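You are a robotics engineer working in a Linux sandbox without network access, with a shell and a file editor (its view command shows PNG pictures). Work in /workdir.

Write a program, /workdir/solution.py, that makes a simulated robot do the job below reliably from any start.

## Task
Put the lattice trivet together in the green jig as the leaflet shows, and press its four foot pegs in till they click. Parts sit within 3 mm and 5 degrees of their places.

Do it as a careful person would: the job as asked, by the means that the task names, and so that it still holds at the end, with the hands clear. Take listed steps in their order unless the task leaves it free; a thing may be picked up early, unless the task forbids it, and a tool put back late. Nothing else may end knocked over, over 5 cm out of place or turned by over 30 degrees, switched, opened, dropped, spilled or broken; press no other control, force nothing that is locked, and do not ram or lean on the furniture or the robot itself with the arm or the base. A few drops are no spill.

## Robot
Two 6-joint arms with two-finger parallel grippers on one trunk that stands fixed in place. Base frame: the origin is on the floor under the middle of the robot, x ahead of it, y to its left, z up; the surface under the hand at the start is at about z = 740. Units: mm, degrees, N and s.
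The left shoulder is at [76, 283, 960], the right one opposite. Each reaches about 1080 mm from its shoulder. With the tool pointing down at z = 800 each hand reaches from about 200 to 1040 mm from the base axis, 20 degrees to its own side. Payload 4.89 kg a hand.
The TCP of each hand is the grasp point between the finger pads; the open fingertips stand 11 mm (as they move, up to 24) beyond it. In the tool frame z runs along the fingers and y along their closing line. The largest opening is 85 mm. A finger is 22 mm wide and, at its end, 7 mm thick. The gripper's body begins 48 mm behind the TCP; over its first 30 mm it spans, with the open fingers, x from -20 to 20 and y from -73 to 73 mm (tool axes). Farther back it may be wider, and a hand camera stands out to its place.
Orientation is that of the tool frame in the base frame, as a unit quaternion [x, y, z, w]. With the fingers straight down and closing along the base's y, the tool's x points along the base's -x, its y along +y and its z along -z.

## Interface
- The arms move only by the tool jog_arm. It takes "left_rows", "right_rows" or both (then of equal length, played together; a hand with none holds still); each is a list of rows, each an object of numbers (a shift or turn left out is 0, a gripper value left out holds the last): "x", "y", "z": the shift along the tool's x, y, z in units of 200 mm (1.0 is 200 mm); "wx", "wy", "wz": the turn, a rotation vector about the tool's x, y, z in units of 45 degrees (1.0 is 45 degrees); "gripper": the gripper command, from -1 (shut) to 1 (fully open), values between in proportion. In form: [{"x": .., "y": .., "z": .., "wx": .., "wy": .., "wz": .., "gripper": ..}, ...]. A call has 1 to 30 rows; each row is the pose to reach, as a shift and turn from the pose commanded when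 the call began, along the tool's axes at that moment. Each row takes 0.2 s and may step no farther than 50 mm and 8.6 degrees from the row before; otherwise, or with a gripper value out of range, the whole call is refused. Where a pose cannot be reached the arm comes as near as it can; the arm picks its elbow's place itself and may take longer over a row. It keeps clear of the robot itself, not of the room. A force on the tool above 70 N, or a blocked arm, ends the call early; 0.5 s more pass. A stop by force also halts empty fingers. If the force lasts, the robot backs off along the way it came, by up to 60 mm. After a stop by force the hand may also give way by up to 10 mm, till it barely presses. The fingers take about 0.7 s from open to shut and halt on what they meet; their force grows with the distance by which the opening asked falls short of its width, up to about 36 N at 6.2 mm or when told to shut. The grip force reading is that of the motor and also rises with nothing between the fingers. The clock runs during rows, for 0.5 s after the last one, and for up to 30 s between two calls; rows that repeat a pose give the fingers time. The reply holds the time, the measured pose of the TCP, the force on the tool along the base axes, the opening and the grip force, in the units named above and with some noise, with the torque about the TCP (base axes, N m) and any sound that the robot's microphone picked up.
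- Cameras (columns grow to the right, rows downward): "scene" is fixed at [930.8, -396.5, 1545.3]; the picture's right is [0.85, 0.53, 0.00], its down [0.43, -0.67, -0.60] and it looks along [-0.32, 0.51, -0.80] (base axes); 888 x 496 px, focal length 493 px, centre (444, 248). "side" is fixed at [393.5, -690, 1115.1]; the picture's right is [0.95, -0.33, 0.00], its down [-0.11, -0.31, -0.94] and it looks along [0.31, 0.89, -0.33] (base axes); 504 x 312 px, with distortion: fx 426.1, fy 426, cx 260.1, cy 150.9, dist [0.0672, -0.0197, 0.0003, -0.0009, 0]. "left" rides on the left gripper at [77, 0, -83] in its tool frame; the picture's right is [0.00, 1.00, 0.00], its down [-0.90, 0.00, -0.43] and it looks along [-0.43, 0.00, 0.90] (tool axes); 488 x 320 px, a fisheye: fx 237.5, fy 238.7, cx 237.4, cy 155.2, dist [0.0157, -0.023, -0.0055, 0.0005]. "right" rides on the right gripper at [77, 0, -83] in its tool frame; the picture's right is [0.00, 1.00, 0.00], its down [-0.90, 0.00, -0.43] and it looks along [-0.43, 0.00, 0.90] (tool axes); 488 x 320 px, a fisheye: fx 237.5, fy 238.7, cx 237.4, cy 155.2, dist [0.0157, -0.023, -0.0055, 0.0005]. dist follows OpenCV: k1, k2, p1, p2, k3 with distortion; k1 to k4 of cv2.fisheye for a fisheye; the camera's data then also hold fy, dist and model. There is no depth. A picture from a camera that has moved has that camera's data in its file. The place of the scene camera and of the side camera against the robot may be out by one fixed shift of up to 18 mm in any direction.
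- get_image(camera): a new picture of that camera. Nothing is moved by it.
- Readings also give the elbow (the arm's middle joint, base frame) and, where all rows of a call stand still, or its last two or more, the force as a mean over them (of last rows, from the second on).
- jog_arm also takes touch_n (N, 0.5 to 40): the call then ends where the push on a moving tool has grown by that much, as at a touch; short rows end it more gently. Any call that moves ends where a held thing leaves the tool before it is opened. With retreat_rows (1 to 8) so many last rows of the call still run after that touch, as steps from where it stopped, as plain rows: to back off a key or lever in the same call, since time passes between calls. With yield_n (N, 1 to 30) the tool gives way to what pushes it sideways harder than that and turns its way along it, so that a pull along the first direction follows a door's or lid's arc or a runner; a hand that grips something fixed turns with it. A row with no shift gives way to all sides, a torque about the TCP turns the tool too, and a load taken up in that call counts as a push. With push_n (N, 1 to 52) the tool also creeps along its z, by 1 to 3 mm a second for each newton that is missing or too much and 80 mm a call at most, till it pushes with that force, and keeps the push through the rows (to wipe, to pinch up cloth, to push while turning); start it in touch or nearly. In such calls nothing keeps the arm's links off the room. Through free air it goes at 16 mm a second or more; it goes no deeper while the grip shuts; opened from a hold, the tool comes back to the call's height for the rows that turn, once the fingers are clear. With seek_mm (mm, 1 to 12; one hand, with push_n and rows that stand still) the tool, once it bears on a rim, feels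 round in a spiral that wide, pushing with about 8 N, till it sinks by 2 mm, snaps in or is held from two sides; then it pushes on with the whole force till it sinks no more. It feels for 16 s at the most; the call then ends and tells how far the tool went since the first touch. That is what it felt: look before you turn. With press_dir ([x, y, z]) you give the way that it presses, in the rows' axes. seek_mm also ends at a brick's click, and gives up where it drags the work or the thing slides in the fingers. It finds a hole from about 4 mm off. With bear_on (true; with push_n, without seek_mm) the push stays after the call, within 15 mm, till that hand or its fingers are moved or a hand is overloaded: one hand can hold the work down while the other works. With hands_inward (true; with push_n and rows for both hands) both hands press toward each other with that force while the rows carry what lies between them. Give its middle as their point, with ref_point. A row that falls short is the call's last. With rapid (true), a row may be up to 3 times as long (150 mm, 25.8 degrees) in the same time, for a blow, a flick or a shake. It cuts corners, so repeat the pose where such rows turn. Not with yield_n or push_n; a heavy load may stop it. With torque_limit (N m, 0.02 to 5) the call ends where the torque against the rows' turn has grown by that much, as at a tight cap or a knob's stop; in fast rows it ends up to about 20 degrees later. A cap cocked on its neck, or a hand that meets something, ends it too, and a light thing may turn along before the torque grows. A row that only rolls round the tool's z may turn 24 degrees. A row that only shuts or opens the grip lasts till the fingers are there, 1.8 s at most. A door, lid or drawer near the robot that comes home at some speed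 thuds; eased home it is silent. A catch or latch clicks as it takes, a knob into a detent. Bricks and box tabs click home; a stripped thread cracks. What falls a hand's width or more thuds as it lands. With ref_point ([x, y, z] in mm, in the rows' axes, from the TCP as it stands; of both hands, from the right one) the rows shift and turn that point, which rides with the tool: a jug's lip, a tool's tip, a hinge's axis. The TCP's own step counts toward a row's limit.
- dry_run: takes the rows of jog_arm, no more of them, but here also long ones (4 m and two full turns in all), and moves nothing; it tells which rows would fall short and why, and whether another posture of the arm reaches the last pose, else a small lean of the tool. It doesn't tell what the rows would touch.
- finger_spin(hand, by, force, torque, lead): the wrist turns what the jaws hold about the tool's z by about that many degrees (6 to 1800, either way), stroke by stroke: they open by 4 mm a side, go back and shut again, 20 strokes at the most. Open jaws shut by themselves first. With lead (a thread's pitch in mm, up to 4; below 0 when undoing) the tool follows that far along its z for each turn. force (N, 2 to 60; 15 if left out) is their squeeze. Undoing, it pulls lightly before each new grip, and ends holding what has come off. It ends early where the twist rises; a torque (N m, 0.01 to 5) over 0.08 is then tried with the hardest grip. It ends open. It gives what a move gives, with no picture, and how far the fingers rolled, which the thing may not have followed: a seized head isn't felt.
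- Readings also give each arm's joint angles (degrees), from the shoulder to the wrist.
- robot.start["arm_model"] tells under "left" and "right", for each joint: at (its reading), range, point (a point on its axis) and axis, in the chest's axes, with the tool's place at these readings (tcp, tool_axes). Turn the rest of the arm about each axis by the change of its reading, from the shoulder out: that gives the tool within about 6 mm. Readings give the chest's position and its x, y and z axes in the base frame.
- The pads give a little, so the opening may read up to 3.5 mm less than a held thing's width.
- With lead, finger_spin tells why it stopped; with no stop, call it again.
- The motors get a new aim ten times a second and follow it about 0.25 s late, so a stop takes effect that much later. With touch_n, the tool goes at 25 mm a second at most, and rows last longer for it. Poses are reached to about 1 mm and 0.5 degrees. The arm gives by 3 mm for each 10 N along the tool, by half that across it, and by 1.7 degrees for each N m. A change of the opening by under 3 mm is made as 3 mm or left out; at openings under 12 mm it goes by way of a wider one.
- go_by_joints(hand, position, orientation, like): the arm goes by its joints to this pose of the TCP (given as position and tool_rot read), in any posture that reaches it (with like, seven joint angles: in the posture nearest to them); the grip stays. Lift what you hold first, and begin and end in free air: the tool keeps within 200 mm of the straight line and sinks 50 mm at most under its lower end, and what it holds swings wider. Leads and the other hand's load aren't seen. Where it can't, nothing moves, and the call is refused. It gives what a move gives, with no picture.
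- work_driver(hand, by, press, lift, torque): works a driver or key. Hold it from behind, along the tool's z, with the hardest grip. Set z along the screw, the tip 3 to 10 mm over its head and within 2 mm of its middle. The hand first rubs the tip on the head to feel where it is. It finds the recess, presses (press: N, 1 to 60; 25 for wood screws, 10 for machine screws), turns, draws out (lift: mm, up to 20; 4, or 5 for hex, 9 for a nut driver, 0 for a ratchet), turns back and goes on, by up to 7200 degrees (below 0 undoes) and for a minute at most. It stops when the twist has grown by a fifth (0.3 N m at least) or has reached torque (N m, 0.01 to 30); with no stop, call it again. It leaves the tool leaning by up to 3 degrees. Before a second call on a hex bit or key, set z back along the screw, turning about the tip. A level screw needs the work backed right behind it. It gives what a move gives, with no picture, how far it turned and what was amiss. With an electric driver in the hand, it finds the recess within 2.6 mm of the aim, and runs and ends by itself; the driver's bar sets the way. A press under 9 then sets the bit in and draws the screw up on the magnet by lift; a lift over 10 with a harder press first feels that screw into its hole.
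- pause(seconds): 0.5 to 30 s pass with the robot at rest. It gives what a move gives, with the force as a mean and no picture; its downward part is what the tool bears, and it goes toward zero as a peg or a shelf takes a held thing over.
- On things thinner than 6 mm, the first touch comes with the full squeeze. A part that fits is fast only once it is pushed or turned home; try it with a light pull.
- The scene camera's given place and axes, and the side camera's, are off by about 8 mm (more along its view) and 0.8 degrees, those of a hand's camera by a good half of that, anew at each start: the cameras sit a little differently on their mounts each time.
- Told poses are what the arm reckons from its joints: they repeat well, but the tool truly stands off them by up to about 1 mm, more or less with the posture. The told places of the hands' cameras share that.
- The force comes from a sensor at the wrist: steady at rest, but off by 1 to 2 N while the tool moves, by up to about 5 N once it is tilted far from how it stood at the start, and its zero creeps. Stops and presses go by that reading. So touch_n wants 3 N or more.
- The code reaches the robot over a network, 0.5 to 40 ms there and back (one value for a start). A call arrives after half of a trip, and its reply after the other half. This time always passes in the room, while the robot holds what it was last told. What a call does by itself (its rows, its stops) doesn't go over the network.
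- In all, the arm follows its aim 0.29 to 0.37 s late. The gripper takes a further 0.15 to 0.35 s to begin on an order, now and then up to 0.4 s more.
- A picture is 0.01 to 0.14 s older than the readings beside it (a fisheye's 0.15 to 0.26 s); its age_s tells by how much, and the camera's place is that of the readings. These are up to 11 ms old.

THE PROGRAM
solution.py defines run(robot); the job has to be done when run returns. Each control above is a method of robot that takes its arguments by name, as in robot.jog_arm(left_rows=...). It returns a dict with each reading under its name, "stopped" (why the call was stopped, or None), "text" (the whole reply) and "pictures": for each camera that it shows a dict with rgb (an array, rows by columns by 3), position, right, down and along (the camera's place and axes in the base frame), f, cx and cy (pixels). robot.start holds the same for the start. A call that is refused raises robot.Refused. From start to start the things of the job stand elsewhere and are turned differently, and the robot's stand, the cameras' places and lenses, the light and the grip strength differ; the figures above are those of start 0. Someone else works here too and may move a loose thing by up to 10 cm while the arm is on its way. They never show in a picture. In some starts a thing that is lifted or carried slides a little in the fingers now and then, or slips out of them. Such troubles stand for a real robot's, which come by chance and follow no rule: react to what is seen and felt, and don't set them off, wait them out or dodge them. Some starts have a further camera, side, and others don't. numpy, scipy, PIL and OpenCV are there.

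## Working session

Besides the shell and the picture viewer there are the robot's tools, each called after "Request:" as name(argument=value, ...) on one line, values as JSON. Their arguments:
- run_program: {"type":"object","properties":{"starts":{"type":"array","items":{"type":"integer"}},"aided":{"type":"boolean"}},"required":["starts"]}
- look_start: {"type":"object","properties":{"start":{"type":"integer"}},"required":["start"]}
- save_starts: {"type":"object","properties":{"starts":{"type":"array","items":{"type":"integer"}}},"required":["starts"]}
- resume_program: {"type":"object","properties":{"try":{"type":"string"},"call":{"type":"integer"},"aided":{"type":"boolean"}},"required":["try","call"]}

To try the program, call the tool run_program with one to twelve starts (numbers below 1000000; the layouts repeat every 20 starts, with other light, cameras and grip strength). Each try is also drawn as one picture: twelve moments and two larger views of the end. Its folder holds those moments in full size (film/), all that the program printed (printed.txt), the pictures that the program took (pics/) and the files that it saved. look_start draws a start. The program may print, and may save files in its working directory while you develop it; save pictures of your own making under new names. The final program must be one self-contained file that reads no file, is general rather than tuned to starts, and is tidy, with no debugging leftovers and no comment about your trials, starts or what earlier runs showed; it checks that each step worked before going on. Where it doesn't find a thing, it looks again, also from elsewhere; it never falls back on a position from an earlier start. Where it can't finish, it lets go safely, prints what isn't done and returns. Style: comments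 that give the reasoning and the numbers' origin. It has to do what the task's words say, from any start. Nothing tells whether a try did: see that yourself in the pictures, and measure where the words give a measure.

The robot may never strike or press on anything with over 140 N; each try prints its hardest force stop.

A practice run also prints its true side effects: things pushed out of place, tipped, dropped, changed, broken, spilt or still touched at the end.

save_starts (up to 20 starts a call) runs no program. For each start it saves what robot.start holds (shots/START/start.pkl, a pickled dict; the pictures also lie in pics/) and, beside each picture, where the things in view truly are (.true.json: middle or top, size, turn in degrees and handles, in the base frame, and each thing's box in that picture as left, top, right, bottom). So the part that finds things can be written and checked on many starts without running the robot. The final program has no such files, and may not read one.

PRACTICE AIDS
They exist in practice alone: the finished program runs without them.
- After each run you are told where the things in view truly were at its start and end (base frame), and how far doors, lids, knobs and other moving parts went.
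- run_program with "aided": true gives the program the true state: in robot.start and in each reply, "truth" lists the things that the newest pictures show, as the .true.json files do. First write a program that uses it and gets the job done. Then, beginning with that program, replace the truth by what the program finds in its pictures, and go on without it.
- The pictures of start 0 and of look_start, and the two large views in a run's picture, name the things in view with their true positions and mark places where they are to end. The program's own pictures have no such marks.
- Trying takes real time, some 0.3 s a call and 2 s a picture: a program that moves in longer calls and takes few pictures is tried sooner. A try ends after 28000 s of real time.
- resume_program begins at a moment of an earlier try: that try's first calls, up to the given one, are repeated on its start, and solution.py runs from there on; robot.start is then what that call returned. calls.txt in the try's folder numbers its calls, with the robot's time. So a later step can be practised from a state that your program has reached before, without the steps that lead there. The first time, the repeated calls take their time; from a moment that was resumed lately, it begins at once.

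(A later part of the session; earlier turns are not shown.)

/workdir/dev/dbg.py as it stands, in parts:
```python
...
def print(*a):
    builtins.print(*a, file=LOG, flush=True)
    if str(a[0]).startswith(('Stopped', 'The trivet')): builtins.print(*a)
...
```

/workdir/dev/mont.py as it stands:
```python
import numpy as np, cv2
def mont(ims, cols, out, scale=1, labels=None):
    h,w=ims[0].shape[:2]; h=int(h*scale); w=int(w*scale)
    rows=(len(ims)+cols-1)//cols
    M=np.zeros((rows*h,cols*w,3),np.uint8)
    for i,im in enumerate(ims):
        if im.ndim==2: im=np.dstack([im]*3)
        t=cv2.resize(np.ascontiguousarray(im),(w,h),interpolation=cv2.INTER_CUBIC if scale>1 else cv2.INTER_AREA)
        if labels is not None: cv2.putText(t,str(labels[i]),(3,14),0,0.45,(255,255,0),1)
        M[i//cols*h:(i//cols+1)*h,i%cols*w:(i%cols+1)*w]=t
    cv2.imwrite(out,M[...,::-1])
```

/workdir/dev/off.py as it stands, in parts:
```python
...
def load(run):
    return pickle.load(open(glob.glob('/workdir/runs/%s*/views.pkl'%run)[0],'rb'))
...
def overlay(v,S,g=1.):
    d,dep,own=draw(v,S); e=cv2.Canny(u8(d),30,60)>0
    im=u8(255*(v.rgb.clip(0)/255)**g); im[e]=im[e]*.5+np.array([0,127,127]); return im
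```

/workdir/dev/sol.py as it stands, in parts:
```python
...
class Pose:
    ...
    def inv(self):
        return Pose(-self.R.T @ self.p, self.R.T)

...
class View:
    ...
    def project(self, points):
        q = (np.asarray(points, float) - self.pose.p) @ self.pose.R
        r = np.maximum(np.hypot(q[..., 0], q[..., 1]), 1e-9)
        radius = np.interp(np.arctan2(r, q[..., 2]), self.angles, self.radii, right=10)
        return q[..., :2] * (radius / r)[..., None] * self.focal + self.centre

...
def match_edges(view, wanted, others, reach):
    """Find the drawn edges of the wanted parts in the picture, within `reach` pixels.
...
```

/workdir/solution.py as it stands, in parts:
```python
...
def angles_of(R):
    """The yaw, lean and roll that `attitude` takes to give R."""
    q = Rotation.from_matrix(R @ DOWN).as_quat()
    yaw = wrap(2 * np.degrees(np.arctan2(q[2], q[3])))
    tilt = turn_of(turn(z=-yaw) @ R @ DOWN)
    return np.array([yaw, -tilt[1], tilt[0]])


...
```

```bash
cd /workdir; cat src/b_vision.py
```

```text
# -------------------------------------------------------------------- seeing

MASKED, NOBODY = 62, 63         # owners of a drawn pixel that are no part's index


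class View:
    """One picture and the camera that took it."""

    ray_tables = {}

    def __init__(self, picture):
        self.rgb = np.asarray(picture['rgb'], np.float32)
        axes = np.array([picture[k] for k in ('right', 'down', 'along')], float).T
        u, _, vt = np.linalg.svd(axes)      # they are told rounded, so square them up
        self.pose = Pose(picture['position'], u @ vt)
        self.focal = np.array([picture['f'], picture.get('fy', picture['f'])])
        self.centre = np.array([picture['cx'], picture['cy']])
        # The lens, as a table of the picture's radius for each angle off its axis.
        k = np.r_[picture.get('dist', []), np.zeros(5)]
        self.angles = a = np.radians(np.linspace(0, 75, 1500))
        if picture.get('model') == 'fisheye':
            radii = a * np.polyval(np.r_[k[3::-1], 1], a * a)
        else:
            radii = np.tan(a) * np.polyval([k[4], k[1], k[0], 1], np.tan(a) ** 2)
        self.radii = np.maximum.accumulate(radii)
        # Four jittered rays a pixel, so that drawn edges move by less than a pixel.
        lens = self.rgb.shape, *self.focal, *self.centre, *k
        if lens not in self.ray_tables:
            h, w = self.rgb.shape[:2]
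            uv = np.dstack(np.meshgrid(np.arange(2 * w), np.arange(2 * h))) / 2 - 0.25
            uv += np.random.default_rng(0).uniform(-0.25, 0.25, uv.shape)
            self.ray_tables[lens] = self.rays(uv).astype(np.float32)
        self.fine_rays = self.ray_tables[lens]
        self.hand = []

    def project(self, points):
        q = (np.asarray(points, float) - self.pose.p) @ self.pose.R
        r = np.maximum(np.hypot(q[..., 0], q[..., 1]), 1e-9)
        radius = np.interp(np.arctan2(r, q[..., 2]), self.angles, self.radii, right=10)
        return q[..., :2] * (radius / r)[..., None] * self.focal + self.centre

    def rays(self, uv):
        m = (uv - self.centre) / self.focal
        r = np.maximum(np.linalg.norm(m, axis=-1), 1e-9)
        a = np.interp(r, self.radii, self.angles)
        return np.concatenate([m * (np.sin(a) / r)[..., None], np.cos(a)[..., None]], -1)

    def lit(self):
        """The pixels inside the lens's image circle, which is dark from 57 degrees on."""
        return self.fine_rays[::2, ::2, 2] > np.cos(np.radians(55))

    def window(self, points, margin):
        """The part of the view round these points, or None where they are outside it."""
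        uv, size = self.project(points), self.rgb.shape[1::-1]
        u0, v0 = np.clip(uv.min(0) - margin, 0, size).astype(int)
        u1, v1 = np.clip(uv.max(0) + margin, 0, size).astype(int)
        if min(u1 - u0, v1 - v0) < margin:
            return None
        cut = copy.copy(self)
        cut.rgb, cut.centre = self.rgb[v0:v1, u0:u1], self.centre - (u0, v0)
        cut.fine_rays = self.fine_rays[2 * v0:2 * v1, 2 * u0:2 * u1]
        return cut


def sample(image, uv, outside=None):
    uv = uv.astype(np.float32)
    border = cv2.BORDER_REPLICATE if outside is None else cv2.BORDER_CONSTANT
    return cv2.remap(image, uv[..., 0], uv[..., 1], cv2.INTER_LINEAR,
                     borderMode=border, borderValue=[outside or 0] * 3)


def hit(solid, eye, rays):
    """Where rays enter a solid: how far, whether at all, and through which axis's face."""
    with np.errstate(divide='ignore', invalid='ignore'):
        slabs = [(np.float32(lo - e) / d, np.float32(hi - e) / d)
                 for lo, hi, e, d in zip(solid.lo, solid.hi, eye, rays)]
        near, far = [np.minimum(*t) for t in slabs], [np.maximum(*t) for t in slabs]
        if solid.cylinder:
            a, b = rays[0] ** 2 + rays[1] ** 2, eye[0] * rays[0] + eye[1] * rays[1]
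            root = np.sqrt(b * b - a * (eye[0] ** 2 + eye[1] ** 2 - solid.hi[0] ** 2))
            near[0] = near[1] = (-b - root) / a
            far[0] = far[1] = (-b + root) / a
        t = np.maximum(np.maximum(near[0], near[1]), near[2])
        met = (t < np.minimum(np.minimum(far[0], far[1]), far[2])) & (t > 0)
    return t, met, np.where(t == near[2], 2, np.where(t == near[1], 1, 0))


def draw(view, parts):
    """The model as this view should show it; at twice the size, its depth and owners."""
    h, w = view.fine_rays.shape[:2]
    depth, owner = np.full((h, w), 2000, np.float32), np.full((h, w), NOBODY, np.int32)
    colour = np.tile(np.float32(COLOURS['board'][0]), (h, w, 1))
    for index, part in enumerate(parts + view.hand):
        camera = part.pose.inv() @ view.pose
        eye = camera.p.astype(np.float32)
        uv = view.project(part.pose([solid.points for solid in part.solids])) * 2
        starts = np.clip(uv.min(1) - 8, 0, (w, h)).astype(int)
        ends = np.clip(uv.max(1) + 8, 0, (w, h)).astype(int)
        for solid, (u0, v0), (u1, v1) in zip(part.solids, starts, ends):
            if u0 >= u1 or v0 >= v1:
                continue
            area = np.s_[v0:v1, u0:u1]
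            rays = cv2.split(cv2.transform(view.fine_rays[area], camera.R))
            t, met, axis = hit(solid, eye, rays)
            met &= t < depth[area]
            t, axis = t[met], axis[met]
            tint, side = COLOURS[solid.mask or part.stuff]
            shade = (side + np.subtract(1, side) * part.pose.R[2, :, None] ** 2)[axis]
            for x in solid.holes:
                off = np.hypot(eye[0] + t * rays[0][met] - x, eye[1] + t * rays[1][met])
                shade[(axis == 2) & (off < HOLE)] = 0.2
            depth[area][met], colour[area][met] = t, shade * tint
            owner[area][met] = MASKED if solid.mask else index
    return cv2.resize(colour, None, fx=0.5, fy=0.5, interpolation=cv2.INTER_AREA), depth, owner


def usable(view, owner, depth=0, distance=0):
    """Pixels in the image circle that are 4 px clear of what is masked, or well in front of it."""
    masked = np.where(owner == MASKED, depth, np.inf)[::2, ::2].astype(np.float32)
    return view.lit() & (cv2.erode(masked, np.ones((9, 9))) > distance + 15)


def points_of(parts):
    return np.vstack([part.pose(solid.points) for part in parts for solid in part.solids])


def match_edges(view, wanted, others, reach):
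    """Find the drawn edges of the wanted parts in the picture, within `reach` pixels.

    Gives the number of edge points, and for those found: the point in the room,
    the edge's normal, where it is seen, and which of its sides is the brighter.
    """
    view = view.window(points_of(wanted), reach + 14)
    if view is None:
        return 0, None
    drawn, depth, owner = draw(view, wanted + others)
    drawn = cv2.GaussianBlur(drawn, None, 0.9)              # about the lens's blur
    # An edge belongs to the nearest thing beside it. Depth and owner go into one number for that.
    nearest = cv2.erode((np.round(depth * 20) * 64 + owner).astype(np.float32), np.ones((5, 5)))
    distance, whose = np.divmod(nearest[::2, ::2].astype(np.int64), 64)
    gx, gy = cv2.Sobel(drawn, -1, 1, 0) / 8, cv2.Sobel(drawn, -1, 0, 1) / 8
    xx, yy, xy = [cv2.blur(g.sum(2), (5, 5)) for g in (gx * gx, gy * gy, gx * gy)]
    power = np.sqrt((gx * gx + gy * gy).sum(2))
    no_corner = np.hypot(xx - yy, 2 * xy) > 0.75 * (xx + yy)
    edge = (power > 6) & no_corner & (whose < len(wanted))
    edge &= usable(view, owner, depth, distance / 20)
    v, u = np.add(np.nonzero(edge[5:-5, 5:-5]), 5)
    if not len(u):
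        return 0, None
    angle = np.arctan2(2 * xy[v, u], xx[v, u] - yy[v, u]) / 2
    uv, normal = np.c_[u, v].astype(float), np.c_[np.cos(angle), np.sin(angle)]
    crest = sample(power, uv[:, None] + normal[:, None] * [[-1], [0], [1]]).argmax(1) == 1
    if not crest.any():
        return 0, None
    u, v, uv, normal = u[crest], v[crest], uv[crest], normal[crest]

    def slopes(image, count):
        """The colour's slope across each edge, in half-pixel steps.

        Shadows can turn a step in brightness round, but hardly one in hue, so that counts more.
        """
        line = uv[:, None] + normal[:, None] * (np.arange(-count - 1, count + 2) / 2)[:, None]
        along = normal[:, None, ::-1] * (1, -1)
        profile = sum(sample(image, line + step * along) for step in (-1, 0, 1)) / 3
        slope, grey = profile[:, 2:] - profile[:, :-2], profile.mean(1, keepdims=True) + 1
        grey /= np.linalg.norm(grey, axis=2, keepdims=True)
        return slope - 0.7 * grey * (slope * grey).sum(2, keepdims=True)

    # Slide the drawn slope, dimmed to the light at that spot, along the one that is seen.
    half, steps = 6, 2 * reach
    light = cv2.GaussianBlur(view.rgb.sum(2), None, 7) / cv2.GaussianBlur(drawn.sum(2), None, 7)
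    model = slopes(drawn, half) * light[v, u, None, None].clip(0.15, 2)
    seen = np.lib.stride_tricks.sliding_window_view(slopes(view.rgb, half + steps), 2 * half + 1, 1)
    taper = np.hanning(2 * half + 3)[1:-1, None].astype(np.float32)
    overlap = np.einsum('nscw,nwc->ns', seen, model * taper)
    size = np.sqrt((model * model * taper).sum((1, 2)))[:, None] + 1e-6
    energy = np.einsum('nscw,w->ns', seen * seen, taper[:, 0])
    likeness = overlap / size / np.sqrt(energy + (0.15 * size) ** 2)
    rank = likeness * (overlap / size ** 2).clip(1e-3, 1) ** 0.25       # faint edges count less
    best, each = rank[:, 1:-1].argmax(1) + 1, np.arange(len(uv))
    before, peak, after = (rank[each, best + step] for step in (-1, 0, 1))
    fine = np.clip((before - after) / np.minimum(2 * (before - 2 * peak + after), -1e-9), -1, 1)
    found = (likeness[each, best] > 0.6) & (peak >= before) & (peak >= after)
    points = view.pose(view.rays(uv) * distance[v, u, None] / 20)
    goal = uv + normal * ((best - steps + fine) / 2)[:, None]
    # A straight edge runs along an axis of its part. A normal that is off that, as beside
    # a crossing edge, would seem to tell where the part lies along it.
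    runs = view.project(points[:, None] + wanted[0].pose.R.T) - uv[:, None]
    runs /= np.linalg.norm(runs, axis=2, keepdims=True) + 1e-9
    askew = np.einsum('nak,nk->na', runs, normal)
    axis = each, np.abs(askew).argmin(1)
    normal = normal - (askew[axis] * (np.abs(askew[axis]) < 0.3))[:, None] * runs[axis]
    brighter = np.tanh(model[:, half].sum(1) / 10)
    return len(uv), (view, points[found], normal[found], goal[found], brighter[found])


def fit(views, scene, part, sigma, reaches, riders=(), axes=None):
    """Move a part, and those riding on it, until their edges lie on the pictures'.

    `sigma` says how far it may be off now: three shifts and three turns along its
    own axes, or along `axes`. Gives the share of the edge points that end within 0.8 px.
    """
    wanted = [part, *riders]
    others = [other for other in scene if other not in wanted]
    start = part.pose if axes is None else Pose(part.pose.p, axes)
    seats = [start.inv() @ each.pose for each in wanted]
    # The seventh unknown is how far bright bleeds into dark, in pixels.
    sigma, x = np.r_[np.maximum(sigma, 1e-3), 0.3], np.zeros(7)
    for reach in reaches:
        counts, matches = zip(*[match_edges(view, wanted, others, reach) for view in views])
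        edges = [(view, start.nudged(x[:6]).inv()(points), *rest)
                 for view, points, *rest in filter(None, matches)]
        if sum(len(edge[1]) for edge in edges) < 8:
            return 0.0

        def misses(x):
            pose = start.nudged(x[:6])
            return np.concatenate([
                ((view.project(pose(points)) - goal) * normal).sum(1) - x[6] * brighter
                for view, points, normal, goal, brighter in edges])

        for scale in reach / np.array([2, 4, 6, 6]):        # ever stricter with strays
            miss = misses(x)
            slope = np.array([(misses(x + step) - miss) / 0.01 for step in np.eye(7) * 0.01])
            weight = 1 / (1 + (miss / scale) ** 2) / 1.5 ** 2       # 1.5 px: neighbours err alike
            x -= np.linalg.solve(slope * weight @ slope.T + np.diag(sigma ** -2),
                                 slope @ (weight * miss) + x / sigma ** 2)
        for each, seat in zip(wanted, seats):
            each.pose = start.nudged(x[:6]) @ seat
    return float((np.abs(misses(x)) < 0.8).sum() / sum(counts))


def looks_like(rgb, stuff):
    """From -1 (surely not) to 1, for each pixel.

    Colours are compared with the board's, as logarithms of ratios, which shadows
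    change little. Each limit lies midway between the kit's materials and is
    divided by their spread.
    """
    log = np.log(cv2.GaussianBlur(rgb, None, 0.8) + 1) - np.log(np.float32(COLOURS['board'][0]))
    light = log[..., 1]
    red, blue = log[..., 0] - light, log[..., 2] - light
    # The table, and the board in bright light, are as pale as maple in shade. But they are wider.
    wide = cv2.morphologyEx(cv2.blur(blue - red, (5, 5)), cv2.MORPH_OPEN, np.ones((33, 33))).clip(0)
    tests = {'jig': ((-0.25 - red) / 0.08, (0.33 - blue) / 0.08, (light + 1.8) / 0.3),
             'walnut': [(red + 0.4 * blue - 0.06) / 0.04],     # in the sun it is not even dark
             'maple': ((blue - red - wide - 0.1) / 0.05, (red + 0.36) / 0.05,
                       (light + 0.55) / 0.15),
             'peg': ((0.25 * light - blue - 0.12) / 0.1, (red + 0.06 * light - 0.11) / 0.04)}[stuff]
    return np.clip(np.min(tests, axis=0), -1, 1)


def unexplained(view, scene, stuff):
    """Like `looks_like`, but 0 where the view is blocked or the model has that stuff."""
    _, _, owner = draw(view, scene)
    theirs = np.isin(owner[::2, ::2], [i for i, part in enumerate(scene) if part.stuff == stuff])
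    known = cv2.dilate(theirs.astype(np.uint8), np.ones((5, 5))) > 0
    seen = looks_like(view.rgb, stuff)
    return np.where(known, np.minimum(seen, 0), seen) * usable(view, owner)


def spots(views, scene, stuff, levels, middle, half, floor=None):
    """Where the views show something of that stuff and size which the model lacks.

    The views are laid onto level planes, where they agree only at the thing's own
    height, and searched with its footprint. Things look larger on lower planes, so
    with a `floor` those too low to lie on it are left out. Gives the scores (1 is a perfect
    match) and poses of its top face, best first.
    """
    size, rim, yaws, cell = {'jig': ((JIG, JIG), 20, range(-45, 45, 3), 4.0),
                             'peg': ((12, 12), 10, (0,), 2.0)}.get(
        stuff, ((LENGTH, WIDTH), 10, range(-90, 90, 3), 2.0))
    x, y = np.meshgrid(*[np.arange(m - h, m + h, cell) for m, h in zip(middle, half)])
    maps = [unexplained(view, scene, stuff).astype(np.float32) for view in views]
    span = np.ceil((np.hypot(*size) / 2 + rim) / cell)
    near = np.dstack(np.meshgrid(*[np.arange(-span, span + 1) * cell] * 2))
    best, where = np.full(x.shape, -1.0), np.zeros((*x.shape, 2))
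    for z in levels:
        plane = np.dstack([x, y, np.full_like(x, z)])
        laid = [sample(m, view.project(plane), outside=0) for m, view in zip(maps, views)]
        possible = floor is None or floor(plane) < z - 0.7 * size[1]
        plan = np.float32(np.sum(laid, axis=0) / np.maximum(np.count_nonzero(laid, axis=0), 1))
        for yaw in yaws:
            beyond = (np.abs(near @ turn(z=yaw)[:2, :2]) - np.divide(size, 2)).max(2)
            inside, round_it = beyond <= 0, (beyond > 3) & (beyond <= 3 + rim)
            kernel = (2 * inside / inside.sum() - round_it / round_it.sum()) / 3
            score = cv2.filter2D(plan, -1, kernel, borderType=cv2.BORDER_CONSTANT)
            better = (score > best) & possible
            best[better], where[better] = score[better], (z, yaw)
    found = []
    while len(found) < 8 and best.max() > 0.1:
        at = np.unravel_index(best.argmax(), best.shape)
        pose = Pose((x[at], y[at], where[at][0]), turn(z=where[at][1]))
        found.append((best[at], pose))
        local = pose.inv()(np.dstack([x, y, np.zeros_like(x)]))[..., :2]
        best[(np.abs(local) < np.add(size, (0, 4)) * 0.75 + 6).all(2)] = -1
    return found


def mismatch(view, drawn, weight):
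    """How badly a drawing fits the picture. No pixel counts more than its weight."""
    seen = cv2.GaussianBlur(view.rgb, None, 0.7)
    miss = np.log((seen + 8) / (cv2.GaussianBlur(drawn, None, 1.1) + 8))
    light = miss.mean(2)
    # Shadows change the light widely, and the hue only a little.
    shadow = cv2.blur(light * weight, (61, 61)) / (cv2.blur(weight, (61, 61)) + 1e-6)
    error = ((light - shadow) / 0.5) ** 2 + (((miss - light[..., None]) / 0.2) ** 2).sum(2)
    return (weight * error / (1 + error)).sum()


def agreement(views, scene, part):
    """How much better the pictures are explained with the part in the model than without it.

    Gives that and the part's drawn area, in square mm a view. The first is about half
    the second where the part is there, and as far below 0 where it isn't.
    """
    others = [other for other in scene if other is not part]
    # Against a lamp, its gloss makes the dark walnut half as light again.
    glosses = (0, 0.5) if part.stuff == 'walnut' else [0]
    total = area = 0.0
    for view in views:
        view = view.window(points_of([part]), 14)
        if view is None:
            continue
        drawn, depth, owner = draw(view, [part] + others)
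        if not np.any(owner == 0):
            continue
        pixel_area = np.median(depth[owner == 0]) ** 2 / view.focal.prod()
        weight = np.float32(usable(view, owner) * pixel_area)
        own = np.float32(owner[::2, ::2, None] == 0)
        total += mismatch(view, draw(view, others)[0], weight)
        total -= min(mismatch(view, drawn * (1 + gloss * own), weight) for gloss in glosses)
        area += (weight * own[..., 0]).sum()
    return total / len(views), area / len(views)


def hole_contrast(views, scene, slat):
    """How much darker the slat is where its holes would be than round them, as a logarithm.

    None where no view shows those spots.
    """
    others = [other for other in scene if other is not slat]
    face = 0 if slat.stuff == 'walnut' else HEIGHT / 2      # a walnut's holes are in its notches
    ring = np.array([turn(z=a)[:, 0] for a in range(0, 360, 15)])
    discs = np.array([np.vstack([ring * r for r in radii]) for radii in ((1.5, 3), (6.2, 7.5))])
    contrasts, weights = [], []
    for view, x in itertools.product(views, LINES[[0, 3]]):
        points = slat.pose(discs + (x, 0, face))
        cut = view.window(points.reshape(-1, 3), 8)
        if cut is None:
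            continue
        _, depth, owner = draw(cut, [slat] + others)
        uv, distance = cut.project(points), np.linalg.norm(points - cut.pose.p, axis=2)
        clear = (sample(usable(cut, owner).astype(np.float32), uv, outside=0) > 0.9) & (
            np.abs(sample(depth, uv * 2 + 0.5) - distance) < 2)
        if clear.mean(1).min() > 0.5:
            light = np.log(sample(cut.rgb.mean(2), uv) + 2)
            inner, outer = (row[ok].mean() for row, ok in zip(light, clear))
            contrasts.append(outer - inner)
            weights.append(distance.mean() ** -4)           # near views resolve it much better
    return float(np.average(contrasts, weights=weights)) if contrasts else None


def fit_best(views, scene, part, guesses, sigma, reaches, axes=None):
    """Fit a part from each guess (a weight and a pose), keep the best, and give its support."""
    results = []
    for weight, part.pose in guesses:
        support = fit(views, scene, part, sigma, reaches, axes=axes)
        gain = max(agreement(views, scene, part)[0], 1) if len(guesses) > 1 else 1
        results.append((weight * support * gain, support, part.pose))
    _, support, part.pose = max(results, key=lambda result: result[0])
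    return support
```

```bash
cd /workdir/dev; cat replay.py; cat off.py | head -60; cat t12.py | head -60; cat ../runs/034_start236/printed.txt
```

```text
# replay.py RUN START LASTPIC : feeds a final build's saved pictures to the current sources
from off import *
import json,os,builtins
run,start,last=sys.argv[1],sys.argv[2],int(sys.argv[3])
D='/workdir/runs/%s_start%s/pics/'%(run,start)
pics=[f[:-4] for f in sorted(os.listdir(D)) if f.endswith('.png') and not f.startswith('000')]
class Robot:
    start=pickle.load(open('/workdir/shots/%s/start.pkl'%start,'rb'))
    class Refused(Exception): pass
Job.say=lambda self,part,views:'@%s tilt %.0f'%(np.round(self.jig.pose.inv()(part.pose.p)),tilt_of(part.pose))
job=Job(Robot)
cam0={a.side:a.camera for a in job.arms}
def play(self,poses,gap=None,**o):
    self.aim=self.pose=poses[-1]
    if gap is not None: self.gap=gap or 18
    self.heard=''; return True
VIEWS={}
def look(self):
    name=pics.pop(0)
    if int(name[:3])>last:
        raise SystemExit
    assert name.endswith(self.side),name
    p=json.load(open(D+name+'.json')); p['rgb']=cv2.imread(D+name+'.png')[...,::-1]
    v=View(p); pose=v.pose@cam0[self.side].inv(); print('        [%s] off %.0f'%(name,np.linalg.norm(pose.p-self.pose.p)))
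    self.pose=pose; v.pose=pose@self.camera; v.hand=[Hand(pose,self.gap)]; v.truth=None
    if self.load: self.load.pose=pose@self.held
    VIEWS[int(name[:3])]=(v,copy.deepcopy(job.scene()),pose,self.held,self.plumb); return v
Arm.play=play; Arm.look=look
def seat(self,place):
    tool=self.sight(place); self.arm.go(tool.raised(ENTRY[self.arm.load.stuff]+6)); tool=self.sight(place); self.arm.go(tool)
Job.seat=seat
Job.press_slat=lambda self,place:0
Job.press_peg=lambda self,peg,place:0
try: job.run()
except SystemExit: pass
pickle.dump((VIEWS,job.arm.level),open('/tmp/replay.pkl','wb'))
import sys,pickle,time,glob; sys.path.insert(0,'/workdir/dev')
from sol import *
import sol
from mont import mont
np.set_printoptions(precision=2,suppress=True,linewidth=200)
def unpack(d):
    p=dict(d['pic']); p['rgb']=cv2.imdecode(p['rgb'],1); v=View(p); v.pose=Pose(*d['pose']); v.hand=[Hand(Pose(*d['hand']),d['gap'])]
    v.rgb=v.rgb*d['gain'].astype('f4'); v.truth=d['truth']; return v
def nearest(views,word,p):
    c=[t for v in views for t in v.truth if word in t['name']]
    return min(c,key=lambda t:np.linalg.norm(np.array(t['centre'])-p)) if c else None
def u8(a): return np.clip(a,0,255).astype('u1')
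def load(run):
    return pickle.load(open(glob.glob('/workdir/runs/%s*/views.pkl'%run)[0],'rb'))
def scene_of(r):
    S=[]
    for stuff,dr,p,R,pl in r['scene']:
        q=Part(stuff,Pose(p,R)); q.drilled=dr; q.place=pl and Pose(*pl); S.append(q)
    return S
def overlay(v,S,g=1.):
    d,dep,own=draw(v,S); e=cv2.Canny(u8(d),30,60)>0
    im=u8(255*(v.rgb.clip(0)/255)**g); im[e]=im[e]*.5+np.array([0,127,127]); return im
from off import *
import builtins
exec(open('dbg.py').read().split('LOG =')[0].replace('precision=1','precision=1'))
sol.print=print
def job_of(r):
    j=Job.__new__(Job); S=scene_of(r); j.jig=S[0]; j.racks=[p for p in S if p.stuff=='rack']; j.parts=[p for p in S[1:] if p.stuff not in ('rack','board')]
    class A: level=r['level']
    j.arm=A; return j
def redo(R,ids,stuff,half=200):
    j=job_of(R[ids[0]]); V=[unpack(R[i]['view']) for i in ids]; floor=Floor(j.jig,j.scene()); t=time.time()
    c=np.mean([v.pose((0,0,200)) for v in V],0)
    S=spots(V,j.scene(),stuff,j.board()+np.arange(-7,56,6.2),c[:2],(half,half),floor); print(ids,[('%.2f'%s,np.round(j.jig.pose.inv()(p.p))) for s,p in S[:3]],'%.1fs'%(time.time()-t))
    j.identify(V,stuff,S[0][1],True); print('      %.1fs'%(time.time()-t)); return j,V
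if __name__=='__main__':
    R=load('010_start22')
    for i in (24,27,30,45,48,51,54): redo(R,[i,i+1,i+2],'walnut')
    R=load('010_start21')
    redo(R,[18,19,20],'walnut')
    for i in (62,65,70,73): redo(R,[i,i+1,i+2],'peg')
the plain maple slat has slid too far in the fingers; trying again
the plain maple slat has slid too far in the fingers; trying again
the plain maple slat is not where it was; trying again
the plain maple slat has slid too far in the fingers; trying again
The trivet is together and its four pegs are home.
```

```bash
cd /workdir; cat src/d_plan.py
```

```text
# ------------------------------------------------------------------ planning

def tilt_of(pose):
    return np.degrees(np.arccos(np.clip(pose.R[2, 2], -1, 1)))


def roll_of(pose):
    """How far a slat is rolled about its length; 0 is the way up that it is used."""
    return np.degrees(np.arctan2(pose.R[2, 1], pose.R[2, 2]))


def slat_grasps(slat):
    """Flat on two faces. One that stands on an edge may also be pinched from above by two edges."""
    roll = roll_of(slat.pose)
    ways = [(0, face, (2, 0, -2, -4)) for face in range(-180, 181, 90) if abs(roll - face) < 55]
    askew = abs(wrap(roll, 90))
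    if askew > 15:
        # The jaws don't square it then, and they ride up unless they pass its deeper edge.
        edge = np.hypot(WIDTH, HEIGHT) / 2 * np.sin(np.radians(48 - askew))
        ways.append((10, roll, (edge + 6, edge + 4)))
    # Steps of 4 mm find the cells of the lattice, which are 6 mm wider than a finger.
    steps = np.arange(-21, 22) * PITCH / 12
    for cost, face, depths in ways:
        for spin, lean, along in itertools.product((0, 180), (0, 10, -10, 20), steps):
            on_notch = face % 180 != 0 and abs(wrap(along, PITCH)) > 12     # little to bear on
            yield (cost + abs(face) / 9 + abs(lean) / 5 + abs(along) / 4 + 15 * on_notch,
                   Pose((along, 0, 0), turn(x=-face) @ attitude(spin, lean)), depths)


def peg_grasps(peg):
    if tilt_of(peg.pose) < 15:
        for spin, lean in itertools.product(range(0, 360, 30), (0, 10, 20)):
            yield lean / 5, Pose(R=attitude(spin - peg.pose.yaw(), lean)), (5, 3.5, 2, 0)
        return
    # A fallen peg is taken by the pads' corner, with the hand leaning part way toward its axis.
    # Hand and peg then share the right angle between them, and neither meets the surface.
    up, axis = peg.pose.R[2], peg.pose.R[:, 2]
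    for spin, lean, corner in itertools.product((0, 180), range(-180, 180, 10), (0, -6, 6)):
        R = attitude(np.degrees(np.arctan2(up[1], up[0])) + spin, lean)
        camera_low = (peg.pose.R @ R)[2, 0] < 0
        cost = abs(lean) / 10 + 3 * camera_low + abs(corner) / 6
        yield cost, Pose(R[:, 0] * corner, R), (5, 2, -1, -3)
    if abs(axis[2]) < 0.3:                  # lying along a wall, it has only its two ends free
        for spin, aside in itertools.product((90, -90), (0, -3, 3, -6, 6)):
            R = peg.pose.R.T @ attitude(np.degrees(np.arctan2(axis[1], axis[0])) + spin)
            yield 20 + abs(aside), Pose(R[:, 0] * aside - (0, 0, STEM_LENGTH / 2), R), (4, 2)
    if axis[2] < -0.3:                      # head down in a cell of the lattice, only its stem
        for spin, lean in itertools.product(range(0, 360, 30), (0, 20, -20, 35, -35)):
            R = peg.pose.R.T @ attitude(spin, lean)
            near_tip = 0, 0, 4 - HEAD_HEIGHT / 2 - STEM_LENGTH
            yield 20 + 20 * abs(R[2, 1]), Pose(near_tip, R), (5, 2)


def grasps(part, yaw):
    """Tool poses in the part's frame that would hold it, each with its air, the best first.

    A depth is how far the fingertips reach past the grasped point. Deep, central and square is
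    best, with little turning from `yaw`; leans are for what lies far away or askew. Where there
    is no room for more, 4 mm of air on each side will do.
    """
    ranked = []
    for cost, frame, depths in (peg_grasps if part.stuff == 'peg' else slat_grasps)(part):
        R = part.pose.R @ frame.R
        if R[2, 2] < -np.cos(np.radians(58)):       # any flatter and the hand's body touches
            heading = angles_of(R)[0]
            cost += abs(heading) / 90 + abs(heading - yaw) / 400
            ranked += [(cost - depth + 30 * (air < AIR), frame.backed(tip_of(0) - depth), air)
                       for depth in depths for air in (AIR, 8)]
    return [option[1:] for option in sorted(ranked, key=lambda option: option[0])]


def width_of(part, held):
    """How wide the part is between the jaws."""
    return round(np.ptp(part.outline() @ held.R[1]))


def in_jaws(part, held):
    """How a part that lay at `held` in the tool's frame sits once the jaws have squared it."""
    across, axis = np.eye(3)[1], held.R[:, 2]
    if part.stuff == 'peg' and abs(axis[1]) < 0.7:
        face = (across - axis * axis[1]) / np.sqrt(1 - axis[1] ** 2)
    else:
        face = max(np.r_[held.R.T, -held.R.T], key=lambda normal: normal[1])
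        if face[1] < np.cos(np.radians(14)):        # held by two edges, it stays as it is
            face = across
    R = turn(*np.degrees(np.cross(face, across))) @ held.R
    spread = part.outline() @ R[1]
    return Pose((held.p[0], -(spread.max() + spread.min()) / 2, held.p[2]), R)


def resting(part, held, jig, side):
    """Orientations in which to let a part go, the best first, each with the one that it falls into.

    Let go within 28 degrees of lying on a face, a slat falls onto that face: its section
    tips only at about 40. A peg is laid with its head toward the arm's own side; on its
    head, it falls over from 35 degrees on.
    """
    if part.stuff == 'peg':
        turns = [attitude(yaw, lean) @ held.R
                 for yaw in range(-120, 121, 30) for lean in range(-55, 56, 5)]
        turns.sort(key=lambda R: 4 * abs(R[2, 2]) - side * R[1, 2])
        return [(R, R) for R in turns if R[2, 2] > -np.cos(np.radians(40))]
    roll, ways = roll_of(Pose(R=DOWN @ held.R)), []
    for face, short, heading in grid((0, 90, -90, 180), (0, 14, 28), (90, -90, 0, 180)):
        off, along = wrap(roll - face), jig.R @ turn(z=heading)
        if abs(off) < 58:
            ways.append((along @ turn(x=face + np.clip(off, -short, short)), along @ turn(x=face)))
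    return ways


class Planner:
    """Works out how to move one part through the model as it stands."""

    def __init__(self, jig, scene, part):
        self.jig, self.part = jig.pose, part
        others = [other for other in scene if other is not part]
        self.floor, self.wide_floor = Floor(jig, others), Floor(jig, others, margin=4)

    def free(self, arm, tool, lift):
        return self.floor.allows(tool) and arm.reaches(tool) and arm.reaches(tool.raised(lift))

    def hand_clearance(self, tool, *gaps):
        return min(self.floor.clearance(tool(hand_points(gap))) for gap in gaps)

    def clear_grasps(self, yaw):
        """The grasps, with their openings, that leave the fingers some room on all sides."""
        for grasp, air in grasps(self.part, yaw):
            tool, width = self.part.pose @ grasp, width_of(self.part, grasp.inv())
            gaps = width, width + air, width + 1.3 * air
            if all(self.hand_clearance(tool @ Pose((x, 0, 0)), *gaps) > 1.5 for x in both(1)):
                yield grasp, width + air

    def grasp(self, arms, place):
        """An arm, grasp and opening that bring the part to its place, or else nearer to that."""
        uses = functools.partial(self.way_in, place=place), self.handover, self.rest
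        clear = self.clear_grasps(angles_of(arms[0].aim.R)[0])
        for use, options in zip(uses, itertools.tee(clear, len(uses))):
            for grasp, opening in options:
                held = in_jaws(self.part, grasp.inv())
                for arm in arms:
                    if use(arm, held) and self.free(arm, self.part.pose @ grasp, 60):
                        return arm, grasp, opening
        return None

    def way_in(self, arm, held, place, allowed=None):
        """The tool pose that puts the part, so held, into its place. None if there is none.

        A slat fits either way round, a peg in any. The hand may land `allowed` mm before
        the part is home. A peg only has to be started: the fingertips press it on from there.
        """
        peg, now = self.part.stuff == 'peg', angles_of((self.part.pose @ held.inv()).R)[0]
        if not peg and abs(held.R[1, 1]) < 0.99:    # its sides don't lie on the pads
            return None
        if allowed is None:
            allowed = GUIDED['peg'] - 1 if peg else -1
        options = []
        for spin in range(0, 360, 30 if peg else 180):
            tool = self.jig @ place.turned(z=spin) @ held.inv()
            if tool.R[2, 2] < -0.5:
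                short, yaw = -self.hand_clearance(tool, WIDTH, RELEASED), angles_of(tool.R)[0]
                if short < allowed:
                    options.append((max(short, 0) + (abs(yaw) + 2 * abs(yaw - now)) / 90, tool))
        options.sort(key=lambda option: option[0])
        return next((tool for _, tool in options if self.free(arm, tool, 50)), None)

    def handover(self, arm, held):
        """The two tool poses that pass a slat, held by the wrong faces, to the other hand. Or None.

        One hand can't roll far enough over a flat board. So each comes from its own side, rolled
        by 45 degrees, over the jig, and the second gets the slat a quarter turn nearer to upright.
        """
        if self.part.stuff == 'peg' or np.abs(held.R[1]).max() < 0.97:
            return None
        for heading, roll in itertools.product((0, 180), (45, -45, 135, -135)):
            slat = Pose(self.jig.p, turn(z=heading) @ turn(x=roll))
            give = slat @ held.inv()
            # The second hand takes the land that is farther from the first one's knuckles.
            land = slat.p - (np.copysign(PITCH, give.backed(60).p[0] - slat.p[0]), 0, 0)
            take = Pose(land, attitude(roll=45 * arm.sign)).backed(tip_of(0) - 5)
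            square = abs(give.R[:, 2] @ take.R[:, 2]) < 0.1 and give.R[2, 2] < 0
            if square and slat.R[:, 2] @ (give.R[:, 2] - take.R[:, 2]) > 0.5:
                hand = hand_points(HEIGHT + AIR)
                points = np.r_[give(hand), take(hand), slat(self.part.outline())]
                lift = CLEARANCE - self.wide_floor.clearance(points)
                give, take = give.raised(lift), take.raised(lift)
                if self.free(arm, give, 50) and self.free(arm.partner, take, 50):
                    return give, take
        return None

    def rest(self, arm, held):
        """A tool pose that lays the part on a free spot of the board. None if there is none."""
        part, floor, side, peg = self.part, self.wide_floor, arm.sign, self.part.stuff == 'peg'
        places = self.jig(grid(range(*BOARD_X, 8), range(*BOARD_Y, 8), [-JIG_HEIGHT]))
        places = places[np.abs(floor(places) - floor.board) < 1]
        # Near the arm's own side there is the most freedom to take a peg again.
        handy = self.jig((0, side * 200, 0)) if peg else part.pose.p
        places = places[np.argsort(np.linalg.norm(places - handy, axis=1))]
        hand = np.vstack([hand_points(gap) for gap in (WIDTH, width_of(part, held) + AIR)])
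        under_hand = -3 if peg else 1       # a peg may fall the last 3 mm
        # Leave bare board all round it, for the fingers, and more where it may roll.
        margins = grid((-AIR, 0, AIR), (-AIR, 0, AIR), [0]) * (2 if peg else 1)
        for R, flat in resting(part, held, self.jig, side):
            tool = Pose((0, 0, -(part.outline() @ R[2]).min()), R) @ held.inv()
            if tool(hand)[:, 2].min() < under_hand:
                continue
            room = ((part.outline()[::3] @ flat.T)[:, None] + margins).reshape(-1, 3)
            spots = places[np.abs(floor(places[:, None] + room) - floor.board).max(1) < 1]
            spots = spots[floor.clearance(spots[:, None] + tool(hand)) > under_hand]
            for spot in spots[::max(len(spots) // 8, 1)]:
                if self.free(arm, Pose(spot + tool.p, tool.R), 50):
                    return Pose(spot + tool.p, tool.R)
        return None

    def way_out(self):
        """The shift, along a free way, that leaves the most room round a part that is hemmed in."""
        ends = [(0, 0, 4), (0, 0, -20)] if self.part.stuff == 'peg' else [(-88, 0, 0), (88, 0, 0)]
        core = self.part.pose(np.linspace(*ends, 23)) - (0, 0, 3)
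        ways = np.array([self.jig.R @ turn(z=angle)[:, 0] for angle in range(0, 360, 15)])
        ring = (core[:, None] + 25 * ways).reshape(-1, 3)
        lowest = min(self.floor(core[11]), self.floor.board) - 1        # not off the board
        options = []
        for way, far in itertools.product(ways, range(30, 91, 15)):
            swept = core + np.linspace(6, far, 20)[:, None, None] * way
            if self.floor(swept[-1, 11]) >= lowest and self.wide_floor.clearance(swept).min() > 0:
                room = np.mean(self.floor(ring + far * way) < ring[:, 2])
                options.append((room - far / 2000, far * way))
        return max(options, key=lambda option: option[0])[1] if options else None

    def route(self, arm, goal):
        """Tool poses that carry the load low over the model, so that a slip is a short fall.

        Of several curves, the one is taken that passes over the least. None if there is none.
        """
        points = np.vstack([arm.held(self.part.outline()), hand_points(WIDTH)])
        start, shares = arm.aim, np.linspace(0, 1, 61)
        turns = [pose.R for pose in between(start, goal, np.minimum(shares / 0.7, 1))]
        body = points @ np.transpose(turns, (0, 2, 1))
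        straight = start.p[:2] + np.outer(shares, (goal.p - start.p)[:2])
        routes = []
        for bend in grid(*[range(-160, 161, 80)] * 2):
            line = np.zeros((len(shares), 3))
            line[:, :2] = straight + np.outer(2 * shares * (1 - shares), bend)
            line[:, 2] = CLEARANCE - self.wide_floor.clearance(body + line[:, None])
            fall = line[:, 2] + body[:, :, 2].min(1) - self.floor.board
            steps = np.linalg.norm(np.diff(line[:, :2], axis=0), axis=1)
            routes.append((steps @ fall[1:].clip(CLEARANCE) ** 2, line))
        for _, line in sorted(routes, key=lambda route: route[0]):
            # Rise early and sink late, by 1 mm for each mm of the way.
            apart = np.linalg.norm(line[:, None, :2] - line[:, :2], axis=2)
            line[:, 2] = (line[:, 2] - (apart - 8).clip(0)).max(1)
            path = [Pose(p, R) for p, R in zip(line, turns)]
            if all(self.floor.allows(pose) and arm.reaches(pose) for pose in path[::10]):
                return path
        return None
```

```bash
cd /workdir/dev; ./build.sh dev/dbg.py >/dev/null 2>&1 || (cd ..; dev/build.sh dev/dbg.py); cp /tmp/solution_033.py /workdir/solution.py; cat build.sh; cat > t40.py <<'EOF'
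from off import *
V,level=pickle.load(open('/tmp/replay236.pkl','rb'))
ims=[]
for n in (171,173,200,202):
    v,S,pose,held,plumb=V[n]
    part=min([p for p in S if p.stuff=='maple'],key=lambda p:np.linalg.norm(p.pose.p-(pose@held).p))
    print(n,held.p, angles_of(pose.R))
    ims.append(cv2.resize(overlay(v,S,0.7),None,fx=1.6,fy=1.6))
im=np.vstack([np.hstack(ims[:2]),np.hstack(ims[2:])])
cv2.imwrite('/tmp/o.png',im[...,::-1])
EOF
OMP_NUM_THREADS=1 python3 t40.py
```

```text
#!/bin/bash
# build.sh            -> final solution.py
# build.sh FILE...    -> with #DBG lines and the given harness files appended
cd /workdir
if [ $# -eq 0 ]; then cat src/[a-z]_*.py | grep -v '#DBG$' > solution.py; else cat src/[a-z]_*.py "$@" > solution.py; fi
cat src/[a-z]_*.py > dev/sol.py
python3 -m py_compile solution.py && wc -l solution.py
171 [ 0. -0. 22.] [ 0.42  0.09 -0.07]
173 [ 1.09  0.47 22.  ] [ 0.43  0.1  -0.08]
200 [-0. -0. 22.] [ 0.61 -0.28 -0.11]
202 [ 1.56  0.42 22.  ] [ 0.09 -0.28 -0.09]
```

View /tmp/o.png

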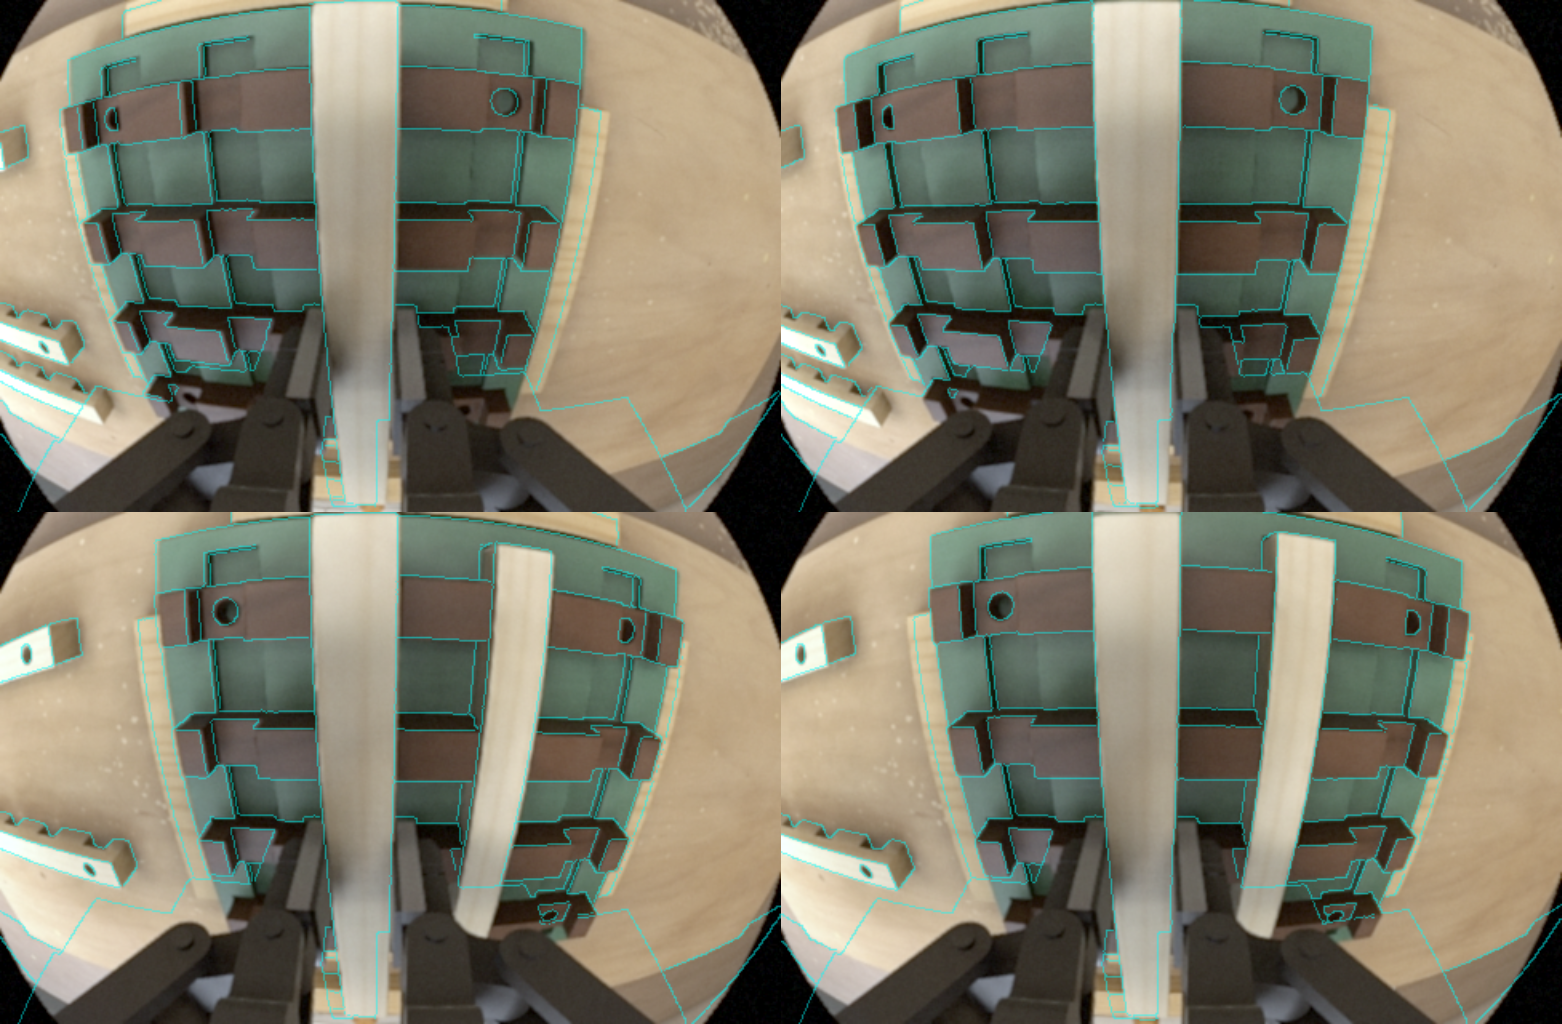

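```bash
cd /workdir/dev; cat > t41.py <<'EOF'
from off import *
V,level=pickle.load(open('/tmp/replay236.pkl','rb'))
for n in (171,173,200,202):
    v,S,pose,held,plumb=V[n]
    part=min([p for p in S if p.stuff=='maple'],key=lambda p:np.linalg.norm(p.pose.p-(pose@held).p))
    part.pose=pose@held
    others=[p for p in S if p is not part]
    for reach in (8,2):
        c,(w,pts,nor,goal,br)=match_edges(v,[part],others,reach)
        ax=part.pose.R[:,0]
        s=((w.project(pts+ax*0.1)-w.project(pts))*nor).sum(1)/0.1
        m=((w.project(pts)-goal)*nor).sum(1)
        print(n,reach,c,len(pts),'sum s2 %.2f'%(s**2).sum(), 'sum sm %.2f'%(s*m).sum())
        for i in np.argsort(-abs(s))[:8]:
            print('    ',part.pose.inv()(pts[i]),v.project(pts[i]),'s %.2f m %.2f'%(s[i],m[i]))
EOF
OMP_NUM_THREADS=1 python3 t41.py
```

```text
171 8 412 412 sum s2 1.39 sum sm 3.40
     [-88.36   8.92  10.08] [248.   5.] s 0.65 m -1.22
     [-42.94   8.93  10.15] [246. 135.] s -0.30 m -1.55
     [-42.56   8.93  10.19] [246. 136.] s -0.30 m -1.43
     [-42.17   8.94  10.18] [246. 137.] s -0.29 m -1.38
     [-41.78   8.95  10.17] [246. 138.] s -0.29 m -1.34
     [-41.41   8.96  10.21] [246. 139.] s -0.29 m -1.32
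     [-36.2    9.07  10.19] [246. 152.] s -0.25 m -1.66
     [-35.82   9.08  10.26] [246. 153.] s -0.25 m -1.57
171 2 412 355 sum s2 1.31 sum sm 2.69
     [-88.36   8.92  10.08] [248.   5.] s 0.65 m -1.23
     [-42.94   8.93  10.15] [246. 135.] s -0.30 m -1.55
     [-42.56   8.93  10.19] [246. 136.] s -0.30 m -1.43
     [-42.17   8.94  10.18] [246. 137.] s -0.29 m -1.38
     [-41.78   8.95  10.17] [246. 138.] s -0.29 m -1.34
     [-41.41   8.96  10.21] [246. 139.] s -0.29 m -1.32
     [-36.2    9.07  10.19] [246. 152.] s -0.25 m -1.66
     [-35.82   9.08  10.26] [246. 153.] s -0.25 m -1.58
173 8 420 420 sum s2 0.83 sum sm 0.73
     [-40.7    8.85  10.18] [247. 138.] s -0.32 m -0.11
     [-40.33   8.85  10.22] [247. 139.] s -0.32 m -0.01
     [-39.93   8.86  10.21] [247. 140.] s -0.31 m 0.07
     [-31.81   9.06  10.24] [247. 160.] s -0.25 m -0.50
     [-27.5    9.16  10.24] [247. 170.] s -0.23 m -0.50
     [-27.06   9.17  10.26] [247. 171.] s -0.23 m -0.52
     [39.11 -8.72 10.71] [211. 275.] s 0.22 m 0.05
     [40.1  -8.79 10.72] [211. 276.] s 0.22 m -0.00
173 2 420 420 sum s2 0.83 sum sm 0.73
     [-40.7    8.85  10.18] [247. 138.] s -0.32 m -0.11
     [-40.33   8.85  10.22] [247. 139.] s -0.32 m -0.01
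     [-39.93   8.86  10.21] [247. 140.] s -0.31 m 0.07
     [-31.81   9.06  10.24] [247. 160.] s -0.25 m -0.50
     [-27.5    9.16  10.24] [247. 170.] s -0.23 m -0.50
     [-27.06   9.17  10.26] [247. 171.] s -0.23 m -0.52
     [39.11 -8.72 10.71] [211. 275.] s 0.22 m 0.05
     [40.1  -8.79 10.72] [211. 276.] s 0.22 m -0.00
200 8 408 408 sum s2 1.84 sum sm -4.04
     [63.46 -8.9  10.08] [247.  78.] s 0.94 m -0.93
     [43.33 -8.92 10.17] [246. 134.] s 0.30 m -1.45
     [42.94 -8.93 10.15] [246. 135.] s 0.30 m -1.46
     [42.56 -8.93 10.19] [246. 136.] s 0.30 m -1.40
     [42.17 -8.94 10.18] [246. 137.] s 0.29 m -1.33
     [41.78 -8.95 10.17] [246. 138.] s 0.29 m -1.22
     [36.2  -9.07 10.19] [246. 152.] s 0.25 m -1.35
     [35.82 -9.08 10.26] [246. 153.] s 0.25 m -1.25
200 2 408 405 sum s2 1.84 sum sm -4.05
     [63.46 -8.9  10.08] [247.  78.] s 0.94 m -0.93
     [43.33 -8.92 10.17] [246. 134.] s 0.30 m -1.45
     [42.94 -8.93 10.15] [246. 135.] s 0.30 m -1.46
     [42.56 -8.93 10.19] [246. 136.] s 0.30 m -1.40
     [42.17 -8.94 10.18] [246. 137.] s 0.29 m -1.33
     [41.78 -8.95 10.17] [246. 138.] s 0.29 m -1.22
     [36.2  -9.07 10.19] [246. 152.] s 0.25 m -1.35
     [35.82 -9.08 10.26] [246. 153.] s 0.25 m -1.25
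202 8 412 412 sum s2 0.78 sum sm -0.66
     [42.55 -9.21 10.18] [248. 132.] s 0.38 m 0.02
     [42.16 -9.22 10.16] [248. 133.] s 0.37 m 0.03
     [31.34 -9.1  10.24] [247. 160.] s 0.25 m -0.51
     [30.93 -9.11 10.27] [247. 161.] s 0.25 m -0.46
     [30.51 -9.12 10.26] [247. 162.] s 0.25 m -0.35
     [28.78 -9.17 10.26] [247. 166.] s 0.24 m -0.47
     [28.35 -9.18 10.26] [247. 167.] s 0.24 m -0.48
     [-37.83   9.11  10.61] [210. 273.] s -0.24 m 0.05
202 2 412 412 sum s2 0.78 sum sm -0.66
     [42.55 -9.21 10.18] [248. 132.] s 0.38 m 0.02
     [42.16 -9.22 10.16] [248. 133.] s 0.37 m 0.03
     [31.34 -9.1  10.24] [247. 160.] s 0.25 m -0.51
     [30.93 -9.11 10.27] [247. 161.] s 0.25 m -0.46
     [30.51 -9.12 10.26] [247. 162.] s 0.25 m -0.35
     [28.78 -9.17 10.26] [247. 166.] s 0.24 m -0.47
     [28.35 -9.18 10.26] [247. 167.] s 0.24 m -0.48
     [-37.83   9.11  10.61] [210. 273.] s -0.24 m 0.05
```

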